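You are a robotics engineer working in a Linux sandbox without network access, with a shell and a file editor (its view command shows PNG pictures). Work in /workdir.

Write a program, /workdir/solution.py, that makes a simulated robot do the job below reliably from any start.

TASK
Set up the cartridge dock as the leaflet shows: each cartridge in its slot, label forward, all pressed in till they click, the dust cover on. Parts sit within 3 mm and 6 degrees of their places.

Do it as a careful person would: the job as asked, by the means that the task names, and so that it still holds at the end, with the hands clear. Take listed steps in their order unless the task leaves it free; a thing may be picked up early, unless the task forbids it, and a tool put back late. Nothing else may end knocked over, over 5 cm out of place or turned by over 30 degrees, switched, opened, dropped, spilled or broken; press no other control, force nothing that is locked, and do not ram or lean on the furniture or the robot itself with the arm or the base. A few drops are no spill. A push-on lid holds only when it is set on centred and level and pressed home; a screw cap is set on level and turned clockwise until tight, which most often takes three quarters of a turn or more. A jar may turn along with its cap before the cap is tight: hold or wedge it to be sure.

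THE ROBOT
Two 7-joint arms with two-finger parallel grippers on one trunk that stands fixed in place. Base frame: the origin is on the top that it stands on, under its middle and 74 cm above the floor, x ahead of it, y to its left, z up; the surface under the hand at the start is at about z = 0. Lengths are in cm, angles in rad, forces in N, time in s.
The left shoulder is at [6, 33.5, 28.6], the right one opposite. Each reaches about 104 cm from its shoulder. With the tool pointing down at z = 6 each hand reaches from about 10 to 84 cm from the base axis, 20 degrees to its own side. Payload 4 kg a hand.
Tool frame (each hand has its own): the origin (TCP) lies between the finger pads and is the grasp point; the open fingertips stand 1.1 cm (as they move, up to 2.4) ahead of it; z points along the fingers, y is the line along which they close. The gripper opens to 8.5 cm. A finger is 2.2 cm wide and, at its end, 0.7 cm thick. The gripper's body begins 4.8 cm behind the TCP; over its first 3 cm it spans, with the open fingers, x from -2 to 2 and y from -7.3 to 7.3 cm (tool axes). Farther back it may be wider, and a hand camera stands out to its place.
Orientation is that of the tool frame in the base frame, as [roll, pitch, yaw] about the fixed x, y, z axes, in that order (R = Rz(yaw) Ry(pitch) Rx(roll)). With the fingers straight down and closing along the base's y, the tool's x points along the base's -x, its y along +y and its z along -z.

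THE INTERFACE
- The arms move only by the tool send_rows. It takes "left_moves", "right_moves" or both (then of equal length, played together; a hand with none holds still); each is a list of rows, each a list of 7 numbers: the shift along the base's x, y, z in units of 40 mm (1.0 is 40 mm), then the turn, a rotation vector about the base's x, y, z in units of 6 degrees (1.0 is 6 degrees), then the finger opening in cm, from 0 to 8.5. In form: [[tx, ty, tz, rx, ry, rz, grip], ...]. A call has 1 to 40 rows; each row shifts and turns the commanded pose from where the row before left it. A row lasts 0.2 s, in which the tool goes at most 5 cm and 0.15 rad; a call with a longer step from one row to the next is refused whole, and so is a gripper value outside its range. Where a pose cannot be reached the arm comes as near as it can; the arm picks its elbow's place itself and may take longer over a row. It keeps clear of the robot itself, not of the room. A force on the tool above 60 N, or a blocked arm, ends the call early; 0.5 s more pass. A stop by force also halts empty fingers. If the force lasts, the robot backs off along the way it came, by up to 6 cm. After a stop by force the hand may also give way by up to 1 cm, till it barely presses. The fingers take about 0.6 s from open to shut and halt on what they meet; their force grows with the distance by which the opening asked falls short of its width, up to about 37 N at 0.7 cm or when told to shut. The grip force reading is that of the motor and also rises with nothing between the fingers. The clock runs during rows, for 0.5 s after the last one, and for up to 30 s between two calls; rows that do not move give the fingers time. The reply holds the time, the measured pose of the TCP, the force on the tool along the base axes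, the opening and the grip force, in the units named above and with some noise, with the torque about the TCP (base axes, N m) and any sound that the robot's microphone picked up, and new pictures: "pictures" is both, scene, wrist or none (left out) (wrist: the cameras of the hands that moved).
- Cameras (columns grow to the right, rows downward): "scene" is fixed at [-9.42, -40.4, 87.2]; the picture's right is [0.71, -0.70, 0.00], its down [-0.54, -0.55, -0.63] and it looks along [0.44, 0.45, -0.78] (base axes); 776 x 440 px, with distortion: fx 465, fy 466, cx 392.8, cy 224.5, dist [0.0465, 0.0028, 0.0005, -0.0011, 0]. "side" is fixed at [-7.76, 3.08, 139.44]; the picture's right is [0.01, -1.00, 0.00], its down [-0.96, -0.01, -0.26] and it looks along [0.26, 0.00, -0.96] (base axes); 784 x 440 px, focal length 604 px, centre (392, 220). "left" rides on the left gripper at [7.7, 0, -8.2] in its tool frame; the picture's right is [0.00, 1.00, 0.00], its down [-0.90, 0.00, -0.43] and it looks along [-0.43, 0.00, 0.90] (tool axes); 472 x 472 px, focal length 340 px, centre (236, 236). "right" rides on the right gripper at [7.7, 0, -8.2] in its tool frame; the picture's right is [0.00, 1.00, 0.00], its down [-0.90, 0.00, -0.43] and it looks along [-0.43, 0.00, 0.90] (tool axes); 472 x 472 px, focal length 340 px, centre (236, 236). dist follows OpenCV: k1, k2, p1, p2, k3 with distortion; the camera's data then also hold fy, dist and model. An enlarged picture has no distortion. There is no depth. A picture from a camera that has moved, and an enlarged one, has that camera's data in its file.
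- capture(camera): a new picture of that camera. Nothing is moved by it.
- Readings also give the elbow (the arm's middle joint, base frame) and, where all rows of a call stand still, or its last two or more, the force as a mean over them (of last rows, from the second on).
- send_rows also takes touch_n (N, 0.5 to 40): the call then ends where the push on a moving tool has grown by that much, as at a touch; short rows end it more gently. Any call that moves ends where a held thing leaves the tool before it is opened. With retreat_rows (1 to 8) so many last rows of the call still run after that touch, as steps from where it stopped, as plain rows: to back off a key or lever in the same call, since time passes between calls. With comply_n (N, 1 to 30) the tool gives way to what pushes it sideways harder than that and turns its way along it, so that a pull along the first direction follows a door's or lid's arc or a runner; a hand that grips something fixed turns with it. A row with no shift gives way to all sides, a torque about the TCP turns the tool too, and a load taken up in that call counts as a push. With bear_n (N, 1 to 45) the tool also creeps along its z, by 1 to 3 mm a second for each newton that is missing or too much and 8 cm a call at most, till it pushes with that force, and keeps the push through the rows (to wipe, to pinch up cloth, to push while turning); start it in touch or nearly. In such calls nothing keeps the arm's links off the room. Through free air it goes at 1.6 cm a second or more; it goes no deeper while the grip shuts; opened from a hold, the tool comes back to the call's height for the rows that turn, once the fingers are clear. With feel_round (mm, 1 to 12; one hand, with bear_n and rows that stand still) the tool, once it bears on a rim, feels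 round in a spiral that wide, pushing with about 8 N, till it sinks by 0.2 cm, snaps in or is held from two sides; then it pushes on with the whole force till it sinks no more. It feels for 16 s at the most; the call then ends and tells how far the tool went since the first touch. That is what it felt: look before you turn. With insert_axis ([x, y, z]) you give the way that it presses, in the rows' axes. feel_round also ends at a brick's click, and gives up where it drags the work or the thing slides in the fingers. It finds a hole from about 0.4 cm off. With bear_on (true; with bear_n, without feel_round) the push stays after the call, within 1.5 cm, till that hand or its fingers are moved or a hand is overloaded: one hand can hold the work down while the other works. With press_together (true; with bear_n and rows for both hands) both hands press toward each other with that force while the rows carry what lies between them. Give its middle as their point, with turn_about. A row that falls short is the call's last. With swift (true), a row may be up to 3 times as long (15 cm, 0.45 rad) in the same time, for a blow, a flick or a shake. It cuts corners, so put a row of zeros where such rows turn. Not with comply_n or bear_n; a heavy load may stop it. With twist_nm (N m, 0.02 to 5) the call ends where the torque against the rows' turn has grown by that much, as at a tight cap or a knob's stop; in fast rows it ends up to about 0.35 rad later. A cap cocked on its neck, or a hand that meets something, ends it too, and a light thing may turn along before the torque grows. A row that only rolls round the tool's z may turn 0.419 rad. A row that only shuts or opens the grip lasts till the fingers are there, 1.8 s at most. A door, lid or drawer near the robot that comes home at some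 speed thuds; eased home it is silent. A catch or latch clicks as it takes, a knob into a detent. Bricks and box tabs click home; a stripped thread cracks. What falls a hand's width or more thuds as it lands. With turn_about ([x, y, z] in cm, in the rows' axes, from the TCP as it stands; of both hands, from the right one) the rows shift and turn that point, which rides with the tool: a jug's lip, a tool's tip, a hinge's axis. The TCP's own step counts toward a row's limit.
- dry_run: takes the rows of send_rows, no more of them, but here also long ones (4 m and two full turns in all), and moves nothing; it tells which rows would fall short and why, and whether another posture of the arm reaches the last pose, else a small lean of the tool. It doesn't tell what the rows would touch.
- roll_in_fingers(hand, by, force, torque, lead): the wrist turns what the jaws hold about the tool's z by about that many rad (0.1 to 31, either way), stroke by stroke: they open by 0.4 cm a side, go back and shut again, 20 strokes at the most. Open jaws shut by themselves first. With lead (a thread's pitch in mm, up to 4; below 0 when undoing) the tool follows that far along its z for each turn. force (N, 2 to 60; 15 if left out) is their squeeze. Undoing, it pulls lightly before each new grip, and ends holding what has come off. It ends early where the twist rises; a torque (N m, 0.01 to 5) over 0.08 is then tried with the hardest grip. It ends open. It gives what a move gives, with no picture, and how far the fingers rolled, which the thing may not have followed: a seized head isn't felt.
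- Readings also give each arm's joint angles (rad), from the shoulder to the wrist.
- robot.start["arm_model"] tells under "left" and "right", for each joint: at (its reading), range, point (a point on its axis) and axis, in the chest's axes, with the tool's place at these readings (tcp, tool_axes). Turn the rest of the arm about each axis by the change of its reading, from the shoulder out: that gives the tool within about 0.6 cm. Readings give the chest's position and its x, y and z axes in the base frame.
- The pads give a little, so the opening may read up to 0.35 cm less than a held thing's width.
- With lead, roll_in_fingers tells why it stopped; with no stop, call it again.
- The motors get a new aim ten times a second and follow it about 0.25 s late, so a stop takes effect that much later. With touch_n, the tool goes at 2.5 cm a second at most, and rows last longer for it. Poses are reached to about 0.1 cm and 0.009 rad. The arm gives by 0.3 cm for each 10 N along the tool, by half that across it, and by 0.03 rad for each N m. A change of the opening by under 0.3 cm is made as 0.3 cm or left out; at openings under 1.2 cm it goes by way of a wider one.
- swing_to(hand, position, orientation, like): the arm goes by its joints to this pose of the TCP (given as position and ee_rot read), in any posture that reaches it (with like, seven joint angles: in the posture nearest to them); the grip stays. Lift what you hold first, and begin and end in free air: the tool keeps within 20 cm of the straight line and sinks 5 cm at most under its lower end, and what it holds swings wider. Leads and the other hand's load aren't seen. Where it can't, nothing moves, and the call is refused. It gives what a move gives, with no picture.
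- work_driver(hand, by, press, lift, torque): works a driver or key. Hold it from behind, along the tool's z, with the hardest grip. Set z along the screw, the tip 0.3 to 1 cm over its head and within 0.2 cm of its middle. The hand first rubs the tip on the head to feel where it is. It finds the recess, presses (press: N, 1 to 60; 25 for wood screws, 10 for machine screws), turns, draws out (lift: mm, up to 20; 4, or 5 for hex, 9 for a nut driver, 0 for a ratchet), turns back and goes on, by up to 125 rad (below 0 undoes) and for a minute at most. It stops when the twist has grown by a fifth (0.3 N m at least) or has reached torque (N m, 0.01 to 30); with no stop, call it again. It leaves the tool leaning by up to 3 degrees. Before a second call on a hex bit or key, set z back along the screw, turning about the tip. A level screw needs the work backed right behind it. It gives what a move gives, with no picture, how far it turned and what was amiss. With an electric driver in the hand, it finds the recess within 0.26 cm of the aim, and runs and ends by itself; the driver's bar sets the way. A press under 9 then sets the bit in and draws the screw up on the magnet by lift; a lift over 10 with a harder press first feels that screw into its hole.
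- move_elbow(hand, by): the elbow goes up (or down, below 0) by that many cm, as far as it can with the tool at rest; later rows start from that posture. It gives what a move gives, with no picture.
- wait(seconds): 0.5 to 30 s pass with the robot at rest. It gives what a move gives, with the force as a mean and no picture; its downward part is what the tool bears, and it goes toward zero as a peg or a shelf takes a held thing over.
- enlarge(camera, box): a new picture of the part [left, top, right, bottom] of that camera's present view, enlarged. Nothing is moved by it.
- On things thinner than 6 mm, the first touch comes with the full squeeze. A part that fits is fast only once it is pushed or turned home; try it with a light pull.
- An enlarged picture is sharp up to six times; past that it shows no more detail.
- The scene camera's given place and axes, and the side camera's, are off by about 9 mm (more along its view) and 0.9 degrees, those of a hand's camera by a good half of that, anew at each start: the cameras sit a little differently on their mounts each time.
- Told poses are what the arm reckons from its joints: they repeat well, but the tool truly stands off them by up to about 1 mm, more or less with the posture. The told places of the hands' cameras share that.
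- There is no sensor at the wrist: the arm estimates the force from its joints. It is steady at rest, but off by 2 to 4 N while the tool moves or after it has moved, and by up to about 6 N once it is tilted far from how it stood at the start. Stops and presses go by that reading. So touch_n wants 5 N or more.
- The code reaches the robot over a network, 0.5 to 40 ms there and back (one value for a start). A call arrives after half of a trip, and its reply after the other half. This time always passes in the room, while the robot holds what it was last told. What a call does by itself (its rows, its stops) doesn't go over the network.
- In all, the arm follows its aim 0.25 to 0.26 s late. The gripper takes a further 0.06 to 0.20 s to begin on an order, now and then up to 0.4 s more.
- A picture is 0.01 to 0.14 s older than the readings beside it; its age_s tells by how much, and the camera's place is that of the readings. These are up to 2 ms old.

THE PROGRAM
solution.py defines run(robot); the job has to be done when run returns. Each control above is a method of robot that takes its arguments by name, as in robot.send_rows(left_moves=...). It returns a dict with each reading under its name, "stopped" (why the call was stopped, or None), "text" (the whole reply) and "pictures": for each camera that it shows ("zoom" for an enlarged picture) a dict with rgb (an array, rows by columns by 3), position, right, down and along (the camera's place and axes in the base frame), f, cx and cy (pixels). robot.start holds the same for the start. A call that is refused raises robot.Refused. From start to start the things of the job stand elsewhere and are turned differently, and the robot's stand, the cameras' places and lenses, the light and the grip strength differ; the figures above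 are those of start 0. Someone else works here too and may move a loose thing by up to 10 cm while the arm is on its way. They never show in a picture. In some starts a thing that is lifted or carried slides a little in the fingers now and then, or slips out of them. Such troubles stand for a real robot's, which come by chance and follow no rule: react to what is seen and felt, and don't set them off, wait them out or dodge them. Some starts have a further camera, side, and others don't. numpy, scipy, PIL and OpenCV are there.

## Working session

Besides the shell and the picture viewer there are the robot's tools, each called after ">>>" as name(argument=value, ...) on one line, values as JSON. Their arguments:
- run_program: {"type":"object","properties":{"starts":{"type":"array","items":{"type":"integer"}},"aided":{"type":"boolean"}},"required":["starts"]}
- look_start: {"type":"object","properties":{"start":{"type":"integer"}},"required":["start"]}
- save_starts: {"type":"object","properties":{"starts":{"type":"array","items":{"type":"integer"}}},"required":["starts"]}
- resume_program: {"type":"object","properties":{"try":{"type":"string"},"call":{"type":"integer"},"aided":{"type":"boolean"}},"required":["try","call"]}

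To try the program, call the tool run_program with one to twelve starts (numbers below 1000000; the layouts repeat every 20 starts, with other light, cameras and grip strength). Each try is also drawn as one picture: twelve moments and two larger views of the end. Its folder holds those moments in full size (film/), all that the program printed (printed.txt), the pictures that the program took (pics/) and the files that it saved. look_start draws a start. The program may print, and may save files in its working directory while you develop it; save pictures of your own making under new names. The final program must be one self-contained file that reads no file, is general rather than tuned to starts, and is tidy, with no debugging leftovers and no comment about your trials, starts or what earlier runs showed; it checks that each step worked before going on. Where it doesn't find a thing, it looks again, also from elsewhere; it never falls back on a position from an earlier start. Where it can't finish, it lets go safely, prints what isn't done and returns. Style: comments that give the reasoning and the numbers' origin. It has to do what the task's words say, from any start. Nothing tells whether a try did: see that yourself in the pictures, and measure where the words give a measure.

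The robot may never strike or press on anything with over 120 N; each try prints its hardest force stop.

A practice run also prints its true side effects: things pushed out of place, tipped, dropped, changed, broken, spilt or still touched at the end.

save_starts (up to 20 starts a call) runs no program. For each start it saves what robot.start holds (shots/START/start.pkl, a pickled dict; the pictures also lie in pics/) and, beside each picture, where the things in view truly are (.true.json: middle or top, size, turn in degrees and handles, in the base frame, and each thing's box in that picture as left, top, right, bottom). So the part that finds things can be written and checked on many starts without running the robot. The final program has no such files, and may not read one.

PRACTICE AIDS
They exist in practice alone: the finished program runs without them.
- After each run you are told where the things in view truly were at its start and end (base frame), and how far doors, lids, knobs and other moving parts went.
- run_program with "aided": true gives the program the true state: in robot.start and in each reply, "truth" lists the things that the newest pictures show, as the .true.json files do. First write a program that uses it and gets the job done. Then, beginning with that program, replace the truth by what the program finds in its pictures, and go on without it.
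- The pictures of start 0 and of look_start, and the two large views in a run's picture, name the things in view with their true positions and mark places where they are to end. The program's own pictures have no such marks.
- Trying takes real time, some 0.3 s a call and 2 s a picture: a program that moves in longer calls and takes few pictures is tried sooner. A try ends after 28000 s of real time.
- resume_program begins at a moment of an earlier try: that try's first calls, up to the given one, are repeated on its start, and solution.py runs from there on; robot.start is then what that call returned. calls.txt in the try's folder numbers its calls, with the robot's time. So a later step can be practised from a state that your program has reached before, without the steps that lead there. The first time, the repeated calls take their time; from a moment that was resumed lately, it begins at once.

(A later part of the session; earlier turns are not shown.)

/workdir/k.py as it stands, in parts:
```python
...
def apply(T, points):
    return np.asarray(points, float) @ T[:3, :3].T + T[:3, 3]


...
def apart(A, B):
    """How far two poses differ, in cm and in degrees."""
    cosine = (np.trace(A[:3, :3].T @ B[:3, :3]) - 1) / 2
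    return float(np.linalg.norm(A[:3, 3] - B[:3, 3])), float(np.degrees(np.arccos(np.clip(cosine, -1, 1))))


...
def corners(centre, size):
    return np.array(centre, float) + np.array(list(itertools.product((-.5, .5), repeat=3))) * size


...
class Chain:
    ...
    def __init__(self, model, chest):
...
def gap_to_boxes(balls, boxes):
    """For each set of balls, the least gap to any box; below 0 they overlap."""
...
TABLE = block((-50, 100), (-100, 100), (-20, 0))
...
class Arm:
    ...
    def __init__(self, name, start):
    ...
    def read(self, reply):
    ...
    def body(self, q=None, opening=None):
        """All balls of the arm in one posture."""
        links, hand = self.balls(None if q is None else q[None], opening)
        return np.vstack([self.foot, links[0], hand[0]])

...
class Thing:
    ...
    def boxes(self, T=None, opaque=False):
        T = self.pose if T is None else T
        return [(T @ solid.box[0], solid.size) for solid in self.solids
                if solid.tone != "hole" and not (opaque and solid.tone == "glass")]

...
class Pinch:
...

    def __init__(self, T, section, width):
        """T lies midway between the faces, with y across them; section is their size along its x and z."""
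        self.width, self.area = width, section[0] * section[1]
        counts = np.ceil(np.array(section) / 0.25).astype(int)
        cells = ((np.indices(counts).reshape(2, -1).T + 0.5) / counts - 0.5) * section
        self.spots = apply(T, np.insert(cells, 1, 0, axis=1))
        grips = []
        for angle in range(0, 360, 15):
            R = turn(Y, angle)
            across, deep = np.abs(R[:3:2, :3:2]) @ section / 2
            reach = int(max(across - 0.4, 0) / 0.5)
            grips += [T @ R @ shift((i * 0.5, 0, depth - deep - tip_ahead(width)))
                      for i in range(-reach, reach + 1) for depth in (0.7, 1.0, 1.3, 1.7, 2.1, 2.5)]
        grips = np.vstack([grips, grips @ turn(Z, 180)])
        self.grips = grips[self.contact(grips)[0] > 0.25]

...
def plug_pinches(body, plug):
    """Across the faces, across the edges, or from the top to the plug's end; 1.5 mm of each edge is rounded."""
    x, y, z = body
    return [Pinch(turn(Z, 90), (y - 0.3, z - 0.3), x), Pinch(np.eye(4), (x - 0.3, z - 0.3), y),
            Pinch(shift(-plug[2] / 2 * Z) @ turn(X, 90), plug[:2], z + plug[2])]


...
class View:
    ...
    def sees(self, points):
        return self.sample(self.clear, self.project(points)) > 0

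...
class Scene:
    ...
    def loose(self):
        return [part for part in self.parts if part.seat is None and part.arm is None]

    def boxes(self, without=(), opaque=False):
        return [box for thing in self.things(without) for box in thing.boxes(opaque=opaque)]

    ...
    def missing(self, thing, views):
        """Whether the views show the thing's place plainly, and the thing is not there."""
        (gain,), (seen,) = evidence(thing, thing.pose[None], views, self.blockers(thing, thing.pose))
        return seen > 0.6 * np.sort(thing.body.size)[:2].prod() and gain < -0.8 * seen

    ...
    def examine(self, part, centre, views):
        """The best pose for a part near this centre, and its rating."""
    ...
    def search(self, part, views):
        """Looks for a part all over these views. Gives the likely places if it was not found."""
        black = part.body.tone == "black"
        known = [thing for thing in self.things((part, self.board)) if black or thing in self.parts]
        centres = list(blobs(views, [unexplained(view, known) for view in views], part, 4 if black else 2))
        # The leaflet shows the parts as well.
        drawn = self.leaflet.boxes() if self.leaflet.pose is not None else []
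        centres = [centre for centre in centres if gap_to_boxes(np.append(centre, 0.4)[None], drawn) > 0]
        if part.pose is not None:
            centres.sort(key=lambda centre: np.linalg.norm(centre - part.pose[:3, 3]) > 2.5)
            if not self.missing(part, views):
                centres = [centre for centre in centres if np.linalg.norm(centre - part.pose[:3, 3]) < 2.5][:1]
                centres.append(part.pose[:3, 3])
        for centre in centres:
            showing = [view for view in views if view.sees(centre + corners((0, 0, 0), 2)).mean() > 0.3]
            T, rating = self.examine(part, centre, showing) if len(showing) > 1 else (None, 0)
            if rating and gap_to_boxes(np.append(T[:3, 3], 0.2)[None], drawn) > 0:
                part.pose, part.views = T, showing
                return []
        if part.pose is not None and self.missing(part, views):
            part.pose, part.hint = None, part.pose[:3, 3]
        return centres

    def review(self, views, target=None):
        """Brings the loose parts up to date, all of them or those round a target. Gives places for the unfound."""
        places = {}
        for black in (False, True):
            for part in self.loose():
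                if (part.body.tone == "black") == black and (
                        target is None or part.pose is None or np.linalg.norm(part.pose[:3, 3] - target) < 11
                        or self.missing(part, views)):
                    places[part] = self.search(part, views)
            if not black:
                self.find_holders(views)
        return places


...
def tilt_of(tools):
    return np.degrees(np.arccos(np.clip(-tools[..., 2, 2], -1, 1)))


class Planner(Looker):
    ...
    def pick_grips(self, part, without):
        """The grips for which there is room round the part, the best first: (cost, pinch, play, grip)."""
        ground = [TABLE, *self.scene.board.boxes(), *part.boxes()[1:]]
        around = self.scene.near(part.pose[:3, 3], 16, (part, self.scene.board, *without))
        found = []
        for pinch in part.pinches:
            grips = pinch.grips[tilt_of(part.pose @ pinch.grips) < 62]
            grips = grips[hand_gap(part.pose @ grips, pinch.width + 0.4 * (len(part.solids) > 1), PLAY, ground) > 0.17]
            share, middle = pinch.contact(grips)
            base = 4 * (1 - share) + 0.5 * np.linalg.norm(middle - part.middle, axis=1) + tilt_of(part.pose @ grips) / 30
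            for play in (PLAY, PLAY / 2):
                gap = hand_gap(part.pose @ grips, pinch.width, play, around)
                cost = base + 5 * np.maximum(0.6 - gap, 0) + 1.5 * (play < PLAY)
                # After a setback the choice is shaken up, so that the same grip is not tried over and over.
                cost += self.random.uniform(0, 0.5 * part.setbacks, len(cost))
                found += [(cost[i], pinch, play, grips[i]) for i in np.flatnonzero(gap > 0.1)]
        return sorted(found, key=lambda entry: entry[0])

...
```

```bash
cd /workdir && python - <<'E'
p='src/60_scene.py'; s=open(p).read()
a=s.index('        for centre in centres:\n            showing'); b=s.index('        if part.pose is not None and self.missing(part, views):\n            part.pose, part.hint')
s=s[:a]+'''        found, solid = [], [TABLE, *self.boxes((part,))]
        for centre in centres:
            showing = [view for view in views if view.sees(centre + corners((0, 0, 0), 2)).mean() > 0.3]
            T, rating = self.examine(part, centre, showing) if len(showing) > 1 else (None, 0)
            # A true find rests on something.
            if (rating and gap_to_boxes(np.append(T[:3, 3], 0.2)[None], drawn) > 0
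                    and gap_to_boxes(np.pad(apply(T, part.vertices), ((0, 0), (0, 1))), solid) < 0.7):
                found.append((rating / len(showing), T, showing))
                if part.pose is not None and apart(T, part.pose)[0] < 1:
                    break
        if found:
            _, part.pose, part.views = max(found, key=lambda find: find[0])
            return []
'''+s[b:]
s=s.replace('''            for part in self.loose():
                if (part.body.tone == "black") == black and (''','''            for part in self.loose()[::-1]:
                if (part.body.tone == "black") == black and (''')
s=s.replace('''        places = {}
        for black in (False, True):''','''        # Black things come last, as plugs and holders have to be told from them; the cover's handle before the knob.
        places = {}
        for black in (False, True):''')
open(p,'w').write(s)
p='src/45_things.py'; s=open(p).read()
s=s.replace('def __init__(self, T, section, width):','def __init__(self, T, section, width, cost=0):').replace('self.width, self.area = width, section[0] * section[1]','self.width, self.area, self.cost = width, section[0] * section[1], cost')
s=s.replace('plug[:2], z + plug[2])]','plug[:2], z + plug[2], cost=3)]')
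open(p,'w').write(s)
p='src/80_plans.py'; s=open(p).read()
s=s.replace('''            base = 4 * (1 - share) + 0.5 * np.linalg.norm(middle - part.middle, axis=1) + tilt_of(part.pose @ grips) / 30
''','''            base = (pinch.cost + 4 * (1 - share) + 0.5 * np.linalg.norm(middle - part.middle, axis=1)
                    + tilt_of(part.pose @ grips) / 20)
''')
open(p,'w').write(s)
E
cat src/*.py > k.py; python -m cProfile -o tmp/prof t4.py 10 && python -c "
import pstats; p=pstats.Stats('tmp/prof'); p.sort_stats('cumtime').print_stats(28)" | cut -c1-130 | tail -32
```

```text
10 391 cpu 73  |pur l:w4.2 t17 a0.5 r:w1.6 t47 a1.0 ins t0 |yel l:w5.6 t1 a0.6 r:w1.6 t52 a0.8 ins t15 |gre r:w4.2 t15 a0.5 l:w1.6 t37 a1.0 ins t0 |red l:w4.2 t14 a0.8 r:w1.6 t52 a1.0 ins t0 |blu l:w5.6 t47 a0.4 r:w1.6 t57 a0.8 ins t15 |ora r:w4.2 t1 a0.5 l:w1.6 t52 a1.0 ins t0 |lin l:w0.9 t1 a0.9 ins t0 |kno l:w2.8 t16 a0.6 ins t15 |dus l:w1.4 t0 a0.7 ins t0

   ncalls  tottime  percall  cumtime  percall filename:lineno(function)
    529/1    0.003    0.000   73.642   73.642 {built-in method builtins.exec}
        1    0.000    0.000   73.642   73.642 t4.py:1(<module>)
       28    0.000    0.000   73.107    2.611 /workdir/k.py:1752(attempt)
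        1    0.000    0.000   73.083   73.083 /workdir/k.py:1763(work)
       24    0.000    0.000   73.083    3.045 /workdir/k.py:1723(step)
        9    0.000    0.000   60.899    6.767 t4.py:23(fetch)
        9    0.001    0.000   60.899    6.767 /workdir/k.py:1628(fetch)
        9    0.015    0.002   59.124    6.569 /workdir/k.py:1469(plan_pick)
     2260    0.167    0.000   47.258    0.021 /workdir/k.py:347(reach_in)
      526    0.040    0.000   43.855    0.083 /workdir/k.py:1412(plan_seating)
     7587    0.144    0.000   25.909    0.003 /workdir/k.py:311(room_gap)
     7978    1.236    0.000   23.477    0.003 /workdir/k.py:104(refine)
    55948    7.533    0.000   21.857    0.000 /workdir/k.py:89(forward)
   131963    7.739    0.000   21.709    0.000 /workdir/k.py:195(gap_to_boxes)
    43773   13.598    0.000   14.767    0.000 /workdir/k.py:205(gap_to_balls)
  1597775   13.172    0.000   13.172    0.000 {method 'reduce' of 'numpy.ufunc' objects}
     3318    0.115    0.000   11.323    0.003 /workdir/k.py:1400(seating_cost)
     3519    0.049    0.000   10.506    0.003 /workdir/k.py:1383(hand_gap)
     2260    0.148    0.000    8.371    0.004 /workdir/k.py:122(solve)
   452637    0.151    0.000    8.246    0.000 {method 'max' of 'numpy.ndarray' objects}
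        8    0.005    0.001    7.926    0.991 /workdir/k.py:1504(plan_handover)
      300    0.098    0.000    6.689    0.022 /workdir/k.py:1432(second_grips)
    10502    0.047    0.000    5.121    0.000 /workdir/k.py:267(balls)
```

```bash
cd /workdir && ls && wc -l src/*.py && cat src/00_head.py src/10_geom.py src/20_kin.py src/30_body.py
```

```text
c1.py
c2.py
c3.py
c4.py
c5.py
c6.py
c7.py
cal0.pkl
coll.py
data.pkl
dev.py
exp2.py
exp3.py
exp4.py
exphead.py
explib.py
fake.py
k.py
lib0.py
m1.py
m2.py
m3.py
meas.py
mkscenes.py
model0.py
mont.py
pics
runs
shots
solution.py
src
start0
t1.py
t2.py
t3.py
t4.py
tmp
tv.sh
   10 src/00_head.py
   60 src/10_geom.py
   78 src/20_kin.py
   74 src/30_body.py
  245 src/40_arms.py
  169 src/45_things.py
  133 src/50_views.py
  148 src/55_fit.py
  265 src/60_scene.py
  180 src/70_looks.py
  193 src/80_plans.py
  236 src/90_work.py
 1791 total
import contextlib
import functools
import itertools

import cv2
import numpy as np
from scipy import ndimage
from scipy.optimize import least_squares, linear_sum_assignment
from scipy.spatial.transform import Rotation as Rot

# ----------------------------------------------------------------------------- geometry
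# Poses are 4 x 4 matrices, lengths are in cm, and angles are in degrees unless they are joint angles.
X, Y, Z = np.eye(3)


def unit(v):
    v = np.asarray(v, float)
    return v / (np.linalg.norm(v, axis=-1, keepdims=True) + 1e-12)


def pose(R=None, p=(0, 0, 0)):
    T = np.eye(4)
    if R is not None:
        T[:3, :3] = R
    T[:3, 3] = p
    return T


def shift(v):
    return pose(None, v)


def turn(axis, degrees):
    return pose(Rot.from_rotvec(unit(axis) * np.radians(degrees)).as_matrix())


def twist(d):
    """A small change of pose: a shift in cm, then a rotation vector in rad."""
    return pose(Rot.from_rotvec(d[3:6]).as_matrix(), d[:3])


def frame(y, z, p=(0, 0, 0)):
    """The pose at p with this z axis and with its y axis as near to y as can be."""
    z = unit(z)
    x = unit(np.cross(y, z))
    return pose(np.column_stack([x, np.cross(z, x), z]), p)


def apply(T, points):
    return np.asarray(points, float) @ T[:3, :3].T + T[:3, 3]


def angle_between(a, b):
    return float(np.degrees(np.arccos(np.clip(unit(a) @ unit(b), -1, 1))))


def apart(A, B):
    """How far two poses differ, in cm and in degrees."""
    cosine = (np.trace(A[:3, :3].T @ B[:3, :3]) - 1) / 2
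    return float(np.linalg.norm(A[:3, 3] - B[:3, 3])), float(np.degrees(np.arccos(np.clip(cosine, -1, 1))))


def circle(count):
    angles = np.arange(count) * 2 * np.pi / count
    return np.column_stack([np.cos(angles), np.sin(angles)])


def corners(centre, size):
    return np.array(centre, float) + np.array(list(itertools.product((-.5, .5), repeat=3))) * size


# ----------------------------------------------------------------------------- arm kinematics
class Chain:
    """One arm's kinematics, from the model that the robot tells; it works on many postures at once."""

    def __init__(self, model, chest):
        self.at = np.array(model["at"])
        self.low, self.high = np.array(model["range"]).T
        self.points = apply(chest, model["point"])
        self.axes = unit(model["axis"]) @ chest[:3, :3].T
        self.tool = chest @ pose(Rot.from_matrix(np.array(model["tool_axes"]).T).as_matrix(), model["tcp"])
        tool, joints, axes = (a[0] for a in self.forward(np.zeros((1, 7))))
        self.upright = tool[:3, :3]
        self.signs = np.sign(axes.sum(axis=1))
        self.base = joints[0] * [1, 1, 0]
        self.shoulder = self.base + Z * joints[1, 2]
        self.upper, self.fore, self.hand = np.diff([joints[1, 2], joints[3, 2], joints[5, 2], tool[2, 3]])

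    def forward(self, q):
        """The tool poses, joint places and joint axes of the postures q."""
        n = len(q)
        R, t = np.tile(np.eye(3), (n, 1, 1)), np.zeros((n, 3))
        joints, axes = np.empty((n, 7, 3)), np.empty((n, 7, 3))
        for i, (point, axis) in enumerate(zip(self.points, self.axes)):
            joints[:, i], axes[:, i] = R @ point + t, R @ axis
            K = np.cross(np.eye(3), axis)
            a = (q[:, i] - self.at[i])[:, None, None]
            R = R @ (np.eye(3) + np.sin(a) * K + (1 - np.cos(a)) * (K @ K))
            t = joints[:, i] - R @ point
        T = np.tile(np.eye(4), (n, 1, 1))
        T[:, :3, :3], T[:, :3, 3] = R, t
        return T @ self.tool, joints, axes

    def refine(self, q, goal, steps=6):
        """Moves each posture the least way to its goal pose; also tells which ones arrive."""
        q = np.array(q, float)
        for step in range(steps + 1):
            T, joints, axes = self.forward(q)
            # 30 cm of shift weigh as much as one radian, about the length of the hand.
            error = np.hstack([(goal[..., :3, 3] - T[:, :3, 3]) / 30,
                               np.cross(T[:, :3, :3], goal[..., :3, :3], axis=-2).sum(axis=-1) / 2])
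            if step < steps:
                J = np.concatenate([np.cross(axes, T[:, None, :3, 3] - joints) / 30, axes], axis=2)
                dq = (J @ np.linalg.solve(J.transpose(0, 2, 1) @ J + 1e-4 * np.eye(6), error[..., None]))[..., 0]
                q += dq / np.maximum(1, np.abs(dq).max(axis=1, keepdims=True) / 0.3)
        return q, np.linalg.norm(error, axis=1) < 0.002

    def slack(self, q):
        """How far the joints are from their stops; a nearly stretched elbow counts as a stop."""
        return np.minimum(np.minimum(q - self.low, self.high - q).min(axis=-1), q[..., 3] - 0.3)

    def solve(self, goal, swivels=(0, -20, 20, -40, 40, -60, 60, -80, 80)):
        """Postures for a tool pose: the closed form of an arm without offsets, then refined."""
        reach = goal[:3, 3] - self.hand * goal[:3, 2] - self.shoulder
        d, a, b = np.linalg.norm(reach), self.upper, self.fore
        bend = np.arccos(np.clip((d * d - a * a - b * b) / (2 * a * b), -1, 1))
        if not 0.25 < bend < self.high[3]:
            return np.zeros((0, 7))
        along = reach / d
        side = unit(np.cross(Z, along))
        lift = np.arccos((a * a + d * d - b * b) / (2 * a * d))
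        s = np.radians(swivels)[:, None]
        out = np.cos(s) * np.cross(along, side) + np.sin(s) * side
        up = np.cos(lift) * along + np.sin(lift) * out
        hinge = np.cross(out, along)
        upper = np.stack([np.cross(hinge, up), hinge, up], axis=2)
        wrist = (upper @ turn(Y, np.degrees(bend))[:3, :3]).transpose(0, 2, 1) @ goal[:3, :3] @ self.upright.T

        def zyz(R, sign):
            return np.column_stack([np.arctan2(sign * R[:, 1, 2], sign * R[:, 0, 2]),
                                    sign * np.arccos(np.clip(R[:, 2, 2], -1, 1)),
                                    np.arctan2(sign * R[:, 2, 1], -sign * R[:, 2, 0])])

        seeds = np.vstack([np.column_stack([zyz(upper, i), np.full(len(s), bend), zyz(wrist, j)])
                           for i in (1, -1) for j in (1, -1)]) * self.signs
        q, arrived = self.refine(seeds, goal)
        return q[arrived & (self.slack(q) > 0.05)]


# ----------------------------------------------------------------------------- clearance
# What moves is a set of balls (x, y, z, radius); what stands still is a list of boxes (pose, size).
def tip_ahead(opening):
    """How far the fingertips stand ahead of the TCP: they ride on 5.7 cm links, 1.1 cm open, 2.4 cm shut."""
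    return float(np.sqrt(5.7 ** 2 - (opening / 2 - 0.55) ** 2) - 3.28)


def string_of_balls(a, b, radius, count):
    return [[*p, radius] for p in np.linspace(a, b, count)]


FINGER_BALLS = 45      # each finger's share of hand_balls: 29 for its blade, then 16 for its links


@functools.lru_cache(maxsize=None)
def hand_balls(opening):
    """The hand in its tool frame, traced from pictures that one hand took of the other."""
    y, tip = opening / 2, tip_ahead(opening)
    finger = [[x, y + dy, tip - 0.1, 0.1] for x in (-1, 0, 1) for dy in (0.1, 0.58)]
    finger += [[x, y + 0.34, tip - z, 0.34] for x in (-0.76, 0, 0.76) for z in (0.4, 1.0, 1.7, 2.5, 3.4)]
    finger += [[x, y + 0.9, tip - z, 0.42] for x in (-0.4, 0.4) for z in (1.1, 1.9, 2.8, 3.7)]
    for x in (-1, 1):
        finger += string_of_balls((0.8 * x, y + 2.3, tip - 5.1), (0.8 * x, 5.7 + min(y, 2) / 3, -6.8 - y / 2), 0.75, 4)
        finger += string_of_balls((0.9 * x, y + 0.8, tip - 4.5), (1.3 * x, 1.3, -8.5), 0.75, 4)
    palm = [[0, -1, -6.7, 1.9], [0, 1, -6.7, 1.9], [0, -2.4, -8.6, 2.1], [0, 2.4, -8.6, 2.1], [-4.3, 0, -10, 2.3]]
    wrist = string_of_balls((0, 0, -12.5), (0, 0, -24.5), 4.1, 5)
    cameras = [[8, 0, -9.6, 2], [5.3, 0, -11.4, 1]] + string_of_balls((5.8, -3, -15.6), (5.8, 3, -15.6), 2.3, 3)
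    return np.vstack([finger, np.array(finger) * [1, -1, 1, 1], palm, wrist, cameras])


def place_balls(T, balls):
    """The balls at each of the poses T."""
    centres = balls[:, :3] @ np.swapaxes(T[..., :3, :3], -1, -2) + T[..., None, :3, 3]
    return np.concatenate([centres, np.broadcast_to(balls[:, 3:], centres.shape[:-1] + (1,))], axis=-1)


def link_balls(joints):
    """Upper arm and forearm; their housings are 4.6 cm in radius and bulge to 6.2 cm at the joints."""
    shoulder, elbow, wrist = joints[:, None, 1], joints[:, None, 3], joints[:, None, 5]
    s = np.linspace(0, 1, 9)[:, None]
    centres = np.concatenate([shoulder + s * (elbow - shoulder), elbow + s[1:] * (wrist - elbow)], axis=1)
    radii = np.array([6.2, 5.6, 5, 5, 5, 5, 5, 5.6, 6.2, 5.6, 5, 4.6, 4.4, 4.4, 4.6, 5.2, 5.8])
    return np.concatenate([centres, np.tile(radii[:, None], (len(joints), 1, 1))], axis=2)


def gap_to_boxes(balls, boxes):
    """For each set of balls, the least gap to any box; below 0 they overlap."""
    gap = np.full(balls.shape[:-2], 99.0)
    for T, size in boxes:
        out = np.abs((balls[..., :3] - T[:3, 3]) @ T[:3, :3]) - np.asarray(size) / 2
        distance = np.linalg.norm(np.maximum(out, 0), axis=-1) + np.minimum(out.max(axis=-1), 0)
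        gap = np.minimum(gap, (distance - balls[..., 3]).min(axis=-1))
    return gap


def gap_to_balls(balls, others):
    a, b = balls[..., :3], others[..., :3]
    square = (a * a).sum(-1)[..., None] + (b * b).sum(-1)[..., None, :] - 2 * a @ np.swapaxes(b, -1, -2)
    return (np.sqrt(np.maximum(square, 0)) - balls[..., 3:] - others[..., None, :, 3]).min(axis=(-1, -2))


def block(x, y, z):
    """The upright box that spans these ranges."""
    return shift(np.mean([x, y, z], axis=1)), np.ptp([x, y, z], axis=1)


# The work cell round the robot's stand, at its tightest: the wall ahead, the wall on the right, the shelf
# with its lamp, and the foot of the camera mast between the arms.
TABLE = block((-50, 100), (-100, 100), (-20, 0))
ROOM = [block((69, 99), (-99, 99), (0, 199)), block((-99, 99), (-99, -61.5), (0, 199)),
        block((47, 99), (-99, 99), (72, 199)), block((-5, 5), (-5, 5), (0, 8)), block((-11, 7.5), (-2.8, 2.8), (7, 11.5))]
MAST = np.array(string_of_balls((-1, 0, 10), (-17, 0, 78), 2.6, 24))
```

```bash
cd /workdir && cat src/40_arms.py src/45_things.py
```

```text
# ----------------------------------------------------------------------------- moving the arms
class Setback(Exception):
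    """A step did not work out; the caller looks again and tries anew."""


class Refusal(Setback):
    """The robot refused a call, and nothing has moved."""


class Arm:
    """One arm: its readings, its last orders and what it holds."""

    def __init__(self, name, start):
        self.name = name
        self.side = 1 if name == "left" else -1
        self.chain = Chain(start["arm_model"][name], pose(np.array(start["chest axes"]).T, start["chest position"]))
        self.foot = np.array(string_of_balls(self.chain.base + 2 * Z, self.chain.base + 24 * Z, 5.2, 9))
        self.offset = np.zeros(3)   # from the tool's told place to its true one
        self.opening = 8.5
        self.mount = np.eye(4)      # from the camera's told pose to its true one
        self.white = np.ones(3)     # the colour that this camera shows for white
        self.held = None            # the part in the fingers
        self.pinch = None           # the faces by which it is held
        self.grip = None            # the tool's pose in that part's frame
        self.way_out = None         # the pose to back out to while the hand is among things
        self.other = None
        self.read(start)

    def read(self, reply):
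        def value(key):
            return np.array(reply[f"{self.name}_{key}"], float)

        self.tool = pose(Rot.from_euler("xyz", value("ee_rot")).as_matrix(), value("position") + self.offset)
        self.q, self.force, self.gap = value("joint angles"), value("contact_force"), float(value("finger_gap"))
        if self.held:
            self.held.pose = self.tool @ np.linalg.inv(self.grip)

    def correct(self, change):
        """Takes in that the arm truly stands this much off its told place."""
        self.offset = self.offset + change
        self.chain.points = self.chain.points + change
        self.chain.tool, self.tool = shift(change) @ self.chain.tool, shift(change) @ self.tool

    def balls(self, q=None, opening=None):
        """The links and the hand, in the postures q."""
        tool, joints, _ = self.chain.forward(self.q[None] if q is None else q)
        return link_balls(joints), place_balls(tool, hand_balls(round(self.gap if opening is None else opening, 1)))

    def body(self, q=None, opening=None):
        """All balls of the arm in one posture."""
        links, hand = self.balls(None if q is None else q[None], opening)
        return np.vstack([self.foot, links[0], hand[0]])

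    def load(self, q):
        tool = self.chain.forward(q)[0]
        return place_balls(tool @ np.linalg.inv(self.grip), self.held.balls)


class Mover:
    """Plans and runs the arms' moves, clear of the room, of each other and of what is on the table."""

    def __init__(self, robot, obstacles):
        self.robot = robot
        self.obstacles = obstacles
        self.left, self.right = self.arms = [Arm(name, robot.start) for name in ("left", "right")]
        self.left.other, self.right.other = self.right, self.left
        self.random = np.random.default_rng(0)

    def call(self, control, **arguments):
        try:
            reply = getattr(self.robot, control)(**arguments)
        except self.robot.Refused as refusal:
            raise Refusal(f"{control} was refused: {refusal}") from None
        if "left_position" in reply:
            for arm in self.arms:
                arm.read(reply)
        return reply

    @staticmethod
    def rest_posture(arm):
        """Upper arm upright and hand high, so that the other hand reaches the table under it."""
        q = np.array([0.35 * arm.side, -0.3, 0, 1.5, 0, 1.6, 0]) * arm.chain.signs
        q[6] = np.clip(arm.q[6], -2.6, 2.6)
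        if abs(arm.q[4]) > np.pi / 2:       # a wrist that is flipped over stays so
            q[4:6] = 2.9 * np.sign(arm.q[4]), -q[5]
        return q

    def room_gap(self, arm, q, other=None, opening=None):
        """The least gap between the arm and the room, the mast, its own foot or the other arm."""
        links, hand = arm.balls(q, opening)
        both = np.concatenate([links, hand], axis=1)
        around = np.vstack([MAST, arm.other.body() if other is None else other])
        own = np.concatenate([np.tile(arm.foot, (len(q), 1, 1)), links[:, :7]], axis=1)
        return np.min([gap_to_boxes(both, ROOM), gap_to_balls(both, around), gap_to_balls(hand, own),
                       gap_to_boxes(links, self.obstacles(arm)) - 1], axis=0)

    def free_gap(self, arm, q, other=None, opening=None):
        """As room_gap, and the hand and its load have to clear the things on the table by 1 cm more."""
        boxes = self.obstacles(arm)
        gap = np.minimum(self.room_gap(arm, q, other, opening), gap_to_boxes(arm.balls(q, opening)[1], boxes) - 1)
        if arm.held:
            load = arm.load(q)
            around = np.vstack([MAST, arm.foot, arm.other.body() if other is None else other])
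            gap = np.min([gap, gap_to_boxes(load, boxes + ROOM) - 0.5, gap_to_balls(load, around)], axis=0)
        return gap

    def effort(self, arm, q, start=None):
        """What a posture costs: the way there, joints near their stops and an upper arm that leans back."""
        way = np.abs(q - (arm.q if start is None else start))
        return (way.max(axis=1) + 0.15 * way.sum(axis=1) + 6 * np.maximum(0.3 - arm.chain.slack(q), 0)
                + 4 * np.maximum(-q[:, 1] - 0.1, 0) + np.maximum(np.abs(q[:, 0]) - 1.5, 0))

    def posture(self, arm, goal, other=None, margin=2.0):
        """The cheapest posture in free air for a tool pose, with its cost, or None."""
        q = arm.chain.solve(goal)
        cost = self.effort(arm, q)
        for batch in np.array_split(np.argsort(cost)[:16], 4):
            if len(batch):
                free = batch[self.free_gap(arm, q[batch], other) > margin]
                if len(free):
                    return q[free[0]], cost[free[0]]
        return None

    def reach_in(self, arm, goal, away, opening, other=None, start=None, margin=0.8):
        """Postures for a straight move between goal and goal shifted by away: (outer, inner, cost) or None."""
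        inner = arm.chain.solve(goal)
        inner = inner[np.argsort(self.effort(arm, inner, start))[:18]]
        if not len(inner):
            return None
        q, gap, sound = inner, self.room_gap(arm, inner, other, opening), np.ones(len(inner), bool)
        for share in (1 / 3, 2 / 3, 1):
            before = q
            q, arrived = arm.chain.refine(q, shift(share * np.asarray(away)) @ goal, steps=4)
            sound &= arrived & (arm.chain.slack(q) > 0.06) & (np.abs(q - before).max(axis=1) < 0.35)
            gap = np.minimum(gap, self.room_gap(arm, q, other, opening))
        cost = (self.effort(arm, q, start) + 0.7 * np.maximum(3 - gap, 0)
                + 6 * np.maximum(0.25 - arm.chain.slack(inner), 0))
        cost[~sound | (gap < margin)] = np.inf
        best = cost.argmin()
        return (q[best], inner[best], cost[best]) if np.isfinite(cost[best]) else None

    def route(self, arm, goal):
        """Postures to pass through to the goal, or None; a blocked way is bent round its tightest spot."""
        ends = list(zip((arm.q, goal), self.free_gap(arm, np.array([arm.q, goal]))))

        def shortfall(q):
            # An end of the way may lie closer to things than the 2 cm that are kept in between.
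            need = np.min([np.minimum(gap - 0.3 + 2 * np.abs(q - end).max(axis=1), 2) for end, gap in ends], axis=0)
            return need - self.free_gap(arm, q)

        def tightest(a, b):
            q = np.linspace(a, b, int(np.abs(b - a) @ [20, 20, 12, 16, 10, 10, 5]) + 3)
            for batch in (q[1::4], q):
                lack = shortfall(batch)
                if lack.max() > 0:
                    return batch[lack.argmax()]
            return None

        def connect(a, b, depth):
            spot = tightest(a, b)
            if spot is None:
                return [a, b]
            if depth == 0:
                return None
            vias = spot + self.random.normal(0, 1, (160, 7)) * np.linspace(0.08, 0.6, 160)[:, None]
            vias = vias[arm.chain.slack(vias) > 0.1]
            vias = vias[self.free_gap(arm, vias) > 4]
            length = sum(np.abs(vias - end).max(axis=1) + 0.3 * np.linalg.norm(vias - end, axis=1) for end in (a, b))
            vias = vias[np.argsort(length)]
            for deeper, count in ((0, 12), (depth - 1, 3))[:depth]:
                for via in vias[:count]:
                    first = connect(a, via, deeper)
                    second = first and connect(via, b, deeper)
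                    if second:
                        return first + second[1:]
            return None

        return connect(arm.q, goal, 3) if ends[1][1] > -1.5 else None

    def swing(self, arm, goal):
        """Goes by the joints to a posture; the other arm steps aside if it is in the way."""
        stops = self.route(arm, goal)
        if stops is None and not arm.other.held and not self.at_rest(arm.other):
            self.rest(arm.other)
            stops = self.route(arm, goal)
        if stops is None:
            raise Setback(f"the {arm.name} arm finds no clear way")
        for a, b in zip(stops, stops[1:]):
            self.swing_leg(arm, a, b)

    def swing_leg(self, arm, a, b):
        if np.abs(b - a).max() < 0.004:
            return
        tools = arm.chain.forward(np.linspace(a, b, 9))[0]
        path = tools[:, :3, 3]
        # swing_to allows 20 cm of bulge and 5 cm of sag; well within that it goes straight by the joints.
        if (np.linalg.norm(path - np.linspace(path[0], path[-1], 9), axis=1).max() < 14
                and path[:, 2].min() > path[[0, -1], 2].min() - 3.5):
            try:
                reply = self.call("swing_to", hand=arm.name, position=(path[-1] - arm.offset).tolist(), like=b.tolist(),
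                                  orientation=Rot.from_matrix(tools[-1, :3, :3]).as_euler("xyz").tolist())
                return self.check_arrival(arm, tools[-1], reply)
            except Refusal:     # it wants a wide berth round a load; short pieces of the way can go by rows
                if np.abs(b - a).max() < 0.2:
                    return self.line(arm, tools[-1])
        self.swing_leg(arm, a, (a + b) / 2)
        self.swing_leg(arm, (a + b) / 2, b)

    def at_rest(self, arm):
        return np.abs(arm.q - self.rest_posture(arm)).max() < 0.3

    def rest(self, arm):
        if not self.at_rest(arm):
            stops = self.route(arm, self.rest_posture(arm))
            if stops is None:
                raise Setback(f"the {arm.name} arm finds no clear way to its rest")
            for a, b in zip(stops, stops[1:]):
                self.swing_leg(arm, a, b)

    def rows(self, arm, goal=None, opening=None, step=2.0, still=0, **options):
        """A straight move at step cm a row, then some still rows; gives the robot's reply."""
        goal = arm.tool if goal is None else goal
        arm.opening = arm.opening if opening is None else float(np.clip(opening, 0, 8.5))
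        way = goal[:3, 3] - arm.tool[:3, 3]
        spin = np.degrees(Rot.from_matrix(goal[:3, :3] @ arm.tool[:3, :3].T).as_rotvec())
        count = int(min(np.ceil(max(np.linalg.norm(way) / step, np.linalg.norm(spin) / 5) - 1e-3), 40 - still))
        # A row counts shifts in units of 4 cm and turns in units of 6 degrees.
        moves = [[*(way / count / 4).tolist(), *(spin / count / 6).tolist(), arm.opening] for _ in range(count)]
        moves += [[0, 0, 0, 0, 0, 0, arm.opening]] * max(still, 1 - count)
        return self.call("send_rows", **{f"{arm.name}_moves": moves}, **options)

    def line(self, arm, goal, step=2.0, **options):
        """A straight move that has to arrive."""
        self.check_arrival(arm, goal, self.rows(arm, goal, step=step, **options))

    @staticmethod
    def check_arrival(arm, goal, reply):
        distance, angle = apart(arm.tool, goal)
        if reply["stopped"] or distance > 0.7 or angle > 4:
            raise Setback(f"the {arm.name} hand fell {distance:.1f} cm short ({reply['stopped']})")

    def fingers(self, arm, opening):
        if abs(opening - arm.opening) > 0.01:
            self.rows(arm, opening=opening, still=2)

# ----------------------------------------------------------------------------- the things of the job
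# All sizes were measured in enlarged hand-camera pictures and by closing the fingers on the parts.
class Solid:
    """A convex piece of a thing, in one material: a box with rounded edges, or a cylinder round z."""

    def __init__(self, centre, size, tone, bevel=0.0, cylinder=False):
        self.tone, self.size = tone, np.array(size, float)
        self.box = shift(centre), self.size
        if cylinder:
            vertices = [(*p, z) for p in circle(32) * size[0] / 2 for z in (-size[2] / 2, size[2] / 2)]
        else:
            signs, inner = corners((0, 0, 0), 2), corners((0, 0, 0), self.size - 2 * np.asarray(bevel))
            outwards = unit(list(itertools.product((0, 1), repeat=3))[1:])
            vertices = (inner[:, None] + signs[:, None] * outwards * bevel).reshape(-1, 3)
        self.vertices = np.unique(np.round(vertices, 4), axis=0) + centre
        # Spots on the surface, about half a centimetre apart; each normal is as long as its spot's area.
        spots, normals = [], []
        for axis, sign in itertools.product(range(3), (-1, 1)):
            counts = np.clip(np.round(self.size / 0.5), 1, 12).astype(int)
            counts[axis] = 1
            face = (np.indices(counts).reshape(3, -1).T + 0.5) / counts - 0.5
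            face[:, axis] = sign / 2
            spots.append(face * self.size)
            normals += [sign * np.eye(3)[axis] * np.delete(self.size, axis).prod() / len(face)] * len(face)
        spots, normals = np.vstack(spots), np.array(normals)
        if cylinder:
            spots[:, :2] = unit(spots[:, :2]) * np.abs(spots[:, :2]).max(axis=1, keepdims=True)
            side = normals[:, 2] == 0
            normals[side, :2] = unit(spots[side, :2]) * np.linalg.norm(normals[side], axis=1, keepdims=True)
        wanted = np.linalg.norm(normals, axis=1) > 0
        self.spots, self.normals = spots[wanted] + centre, normals[wanted]
        # Each face reaches to the middle of the rounding at its edges.
        self.faces = [(normal, corners(centre, self.size - 0.6 * np.asarray(bevel))[corners((0, 0, 0), 2) @ normal > 0])
                      for normal in (X, -X, Y, -Y, Z, -Z)]
        if cylinder:
            self.faces = [(normal, self.vertices[(self.vertices - centre) @ normal > 0]) for normal in (Z, -Z)]


QUARTER_TURNS = [pose(R) for R in Rot.create_group("O").as_matrix().round()]


class Thing:
    """A thing made of solids, the first being its body, and of flat marks on that body."""

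    def __init__(self, name, solids, marks=(), outlined=1):
        self.name, self.solids, self.marks = name, solids, marks
        self.body = solids[0]
        self.outlined = solids[:outlined]       # the solids whose outlines give its pose
        for mark in marks:
            if mark.tone != "pit":
                bare = gap_to_boxes(np.pad(self.body.spots, ((0, 0), (0, 1)))[:, None], [mark.box]) > 0.15
                self.body.spots, self.body.normals = self.body.spots[bare], self.body.normals[bare]
        # The turns that leave the body's outline as it is; the other solids and the marks tell them apart.
        self.twins = np.array([T for T in QUARTER_TURNS if np.allclose(np.abs(T[:3, :3]) @ self.body.size, self.body.size)])
        self.vertices = np.vstack([solid.vertices for solid in solids])
        self.pose = None        # where it is believed to be
        self.views = []         # the pictures that this belief rests on

    def boxes(self, T=None, opaque=False):
        T = self.pose if T is None else T
        return [(T @ solid.box[0], solid.size) for solid in self.solids
                if solid.tone != "hole" and not (opaque and solid.tone == "glass")]

    def lowest(self, T):
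        return (self.vertices @ np.swapaxes(T[..., 2:3, :3], -1, -2))[..., 0].min(axis=-1) + T[..., 2, 3]


BOARD_TOP, HOLDER_TOP, DECK = 0.9, 2.0, 4.3
# The dock's frame lies in the middle of its deck, with x to the back and y to the left.
SLOTS = [(x, 2.4 + y, 0) for x in (2.3, -2.3) for y in (5.4, 0, -5.4)]
LINK, SHAFT, RIM = (3.0, -9.4, 0), (-2.8, -9.4, 0), (0, 2.4, 0)


def make_dock():
    holes = [Solid(slot, (1.08, 3.48, 0), "hole") for slot in SLOTS] + [Solid(LINK, (0.53, 1.28, 0), "hole")]
    rim = [Solid(np.add(RIM, (5.05 * side, 0, 0.25)), (0.3, 17.9, 0.5), None) for side in (-1, 1)]
    rim += [Solid(np.add(RIM, (0, 8.8 * side, 0.25)), (10.4, 0.3, 0.5), None) for side in (-1, 1)]
    return Thing("dock", [Solid((0, 0, -0.75), (12, 24, 1.5), "white", (0.9, 0.9, 0.05)), *holes, *rim,
                          Solid((0, 0, -2.45), (12, 24, 1.9), None), Solid(np.add(SHAFT, 0.6 * Z), (0.6, 0.6, 1.2), None)],
                 outlined=8)


def make_board():
    return Thing("board", [Solid((0, 0, -BOARD_TOP / 2), (32, 66, BOARD_TOP), "board")])


def make_leaflet():
    """An A3 sheet on a stand; its frame lies in the middle of the foot of its face, with z up the face."""
    return Thing("leaflet", [Solid((0, 0, 14.85), (0, 42, 29.7), "white"), Solid((3.2, 0, 14.85), (6, 42, 29.7), None)])


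def make_holder(size):
    return Thing("holder", [Solid((0, 0, (BOARD_TOP - HOLDER_TOP) / 2), (*size, HOLDER_TOP - BOARD_TOP), "black")])


class Pinch:
    """Two opposite faces of a part for the fingers to close on, with the grips (tool poses) that do so."""

    def __init__(self, T, section, width, cost=0):
        """T lies midway between the faces, with y across them; section is their size along its x and z."""
        self.width, self.area, self.cost = width, section[0] * section[1], cost
        counts = np.ceil(np.array(section) / 0.25).astype(int)
        cells = ((np.indices(counts).reshape(2, -1).T + 0.5) / counts - 0.5) * section
        self.spots = apply(T, np.insert(cells, 1, 0, axis=1))
        grips = []
        for angle in range(0, 360, 15):
            R = turn(Y, angle)
            across, deep = np.abs(R[:3:2, :3:2]) @ section / 2
            reach = int(max(across - 0.4, 0) / 0.5)
            grips += [T @ R @ shift((i * 0.5, 0, depth - deep - tip_ahead(width)))
                      for i in range(-reach, reach + 1) for depth in (0.7, 1.0, 1.3, 1.7, 2.1, 2.5)]
        grips = np.vstack([grips, grips @ turn(Z, 180)])
        self.grips = grips[self.contact(grips)[0] > 0.25]

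    def contact(self, grips):
        """For each grip: the area under a pad (2.2 by 3.7 cm) as a share of a good one, and that area's middle."""
        local = (self.spots - grips[:, None, :3, 3]) @ grips[:, :3, :3]
        under = (np.abs(local[..., 0]) < 1.1) & (np.abs(local[..., 2] - tip_ahead(self.width) + 1.9) < 1.8)
        share = under.mean(axis=1) * self.area / min(self.area, 4)
        return np.minimum(share, 1), under @ self.spots / np.maximum(under.sum(axis=1, keepdims=True), 1)


class Part(Thing):
    """A thing that goes on to the dock. Its frame lies in the middle of its body and is turned as in the dock."""

    def __init__(self, name, solids, marks, outlined, pinches, place, travel, turns=(0,), clicks=True):
        super().__init__(name, solids, marks, outlined)
        self.pinches, self.clicks = pinches, clicks
        self.goals = [shift(place) @ turn(Z, angle) for angle in turns]     # in the dock's frame
        self.travel = travel    # how far it sinks from the first touch till it is home
        self.middle = (self.vertices.min(axis=0) + self.vertices.max(axis=0)) / 2
        self.balls = np.array([[*(T[:3, 3] + size * share), 0.5] for T, size in self.boxes(np.eye(4))
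                               for share in itertools.product(*(np.linspace(-0.5, 0.5, int(n / 2.5) + 2) for n in size))])
        self.hint = None        # where to look first while its pose is not known
        self.arm = None         # the arm that holds it
        self.seat = None        # its pose in the dock's frame, once it is home
        self.misses = 0         # presses that did not bring it home
        self.retaken = 0        # the count of misses when it was last taken afresh
        self.setbacks = 0


def plug_pinches(body, plug):
    """Across the faces, across the edges, or from the top to the plug's end; 1.5 mm of each edge is rounded."""
    x, y, z = body
    return [Pinch(turn(Z, 90), (y - 0.3, z - 0.3), x), Pinch(np.eye(4), (x - 0.3, z - 0.3), y),
            Pinch(shift(-plug[2] / 2 * Z) @ turn(X, 90), plug[:2], z + plug[2], cost=3)]


def make_parts():
    """The parts in the leaflet's order: the back row, the front row, the link stick, the knob, the cover."""
    parts = []
    body, plug = (1.6, 4.2, 4.2), (1.0, 3.4, 1.4)
    pinches = plug_pinches(body, plug)
    for colour, slot in zip(("purple", "yellow", "green", "red", "blue", "orange"), SLOTS):
        label, strip = Solid((-0.8, 0, 0), (0, 3.4, 3.2), "pale"), Solid((-0.35, 0, 2.1), (0.4, 3.4, 0), "pale")
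        parts.append(Part(colour + " cartridge", [Solid((0, 0, 0), body, colour, 0.15), Solid(-2.8 * Z, plug, "black")],
                          [label, strip], 2, pinches, slot + 2.1 * Z, 1.4))
    body, plug = (0.9, 1.8, 3.2), (0.45, 1.2, 1.4)
    parts.append(Part("link stick", [Solid((0, 0, 0), body, "pink", 0.15), Solid(-2.3 * Z, plug, "metal")], [], 1,
                      plug_pinches(body, plug), LINK + 1.6 * Z, 1.4))
    # The knob has a round hole and no pointer, so it may go on at any turn.
    pinches = [Pinch(turn(Z, yaw), (0.8, 1.8), 2.75) for yaw in range(0, 180, 20)] + [Pinch(turn(X, 90), (2, 2), 1.8)]
    parts.append(Part("knob", [Solid((0, 0, 0), (2.75, 2.75, 1.8), "black", cylinder=True)],
                      [Solid(-0.9 * Z, (0.4, 0.4, 0), "pit")], 1, pinches, SHAFT + 1.0 * Z, 1.1, range(0, 360, 20)))
    # The cover's body is its handle; its clear box stands inside the dock's rim.
    parts.append(Part("dust cover", [Solid((0, 0, 0), (1.4, 3.6, 1.8), "black", 0.25), Solid(-3.4 * Z, (9.6, 17, 5), "glass")],
                      [], 2, [Pinch(turn(Z, 90), (3.1, 1.5), 1.4)], RIM + 5.9 * Z, 0.5, (0, 180), clicks=False))
    return parts
```

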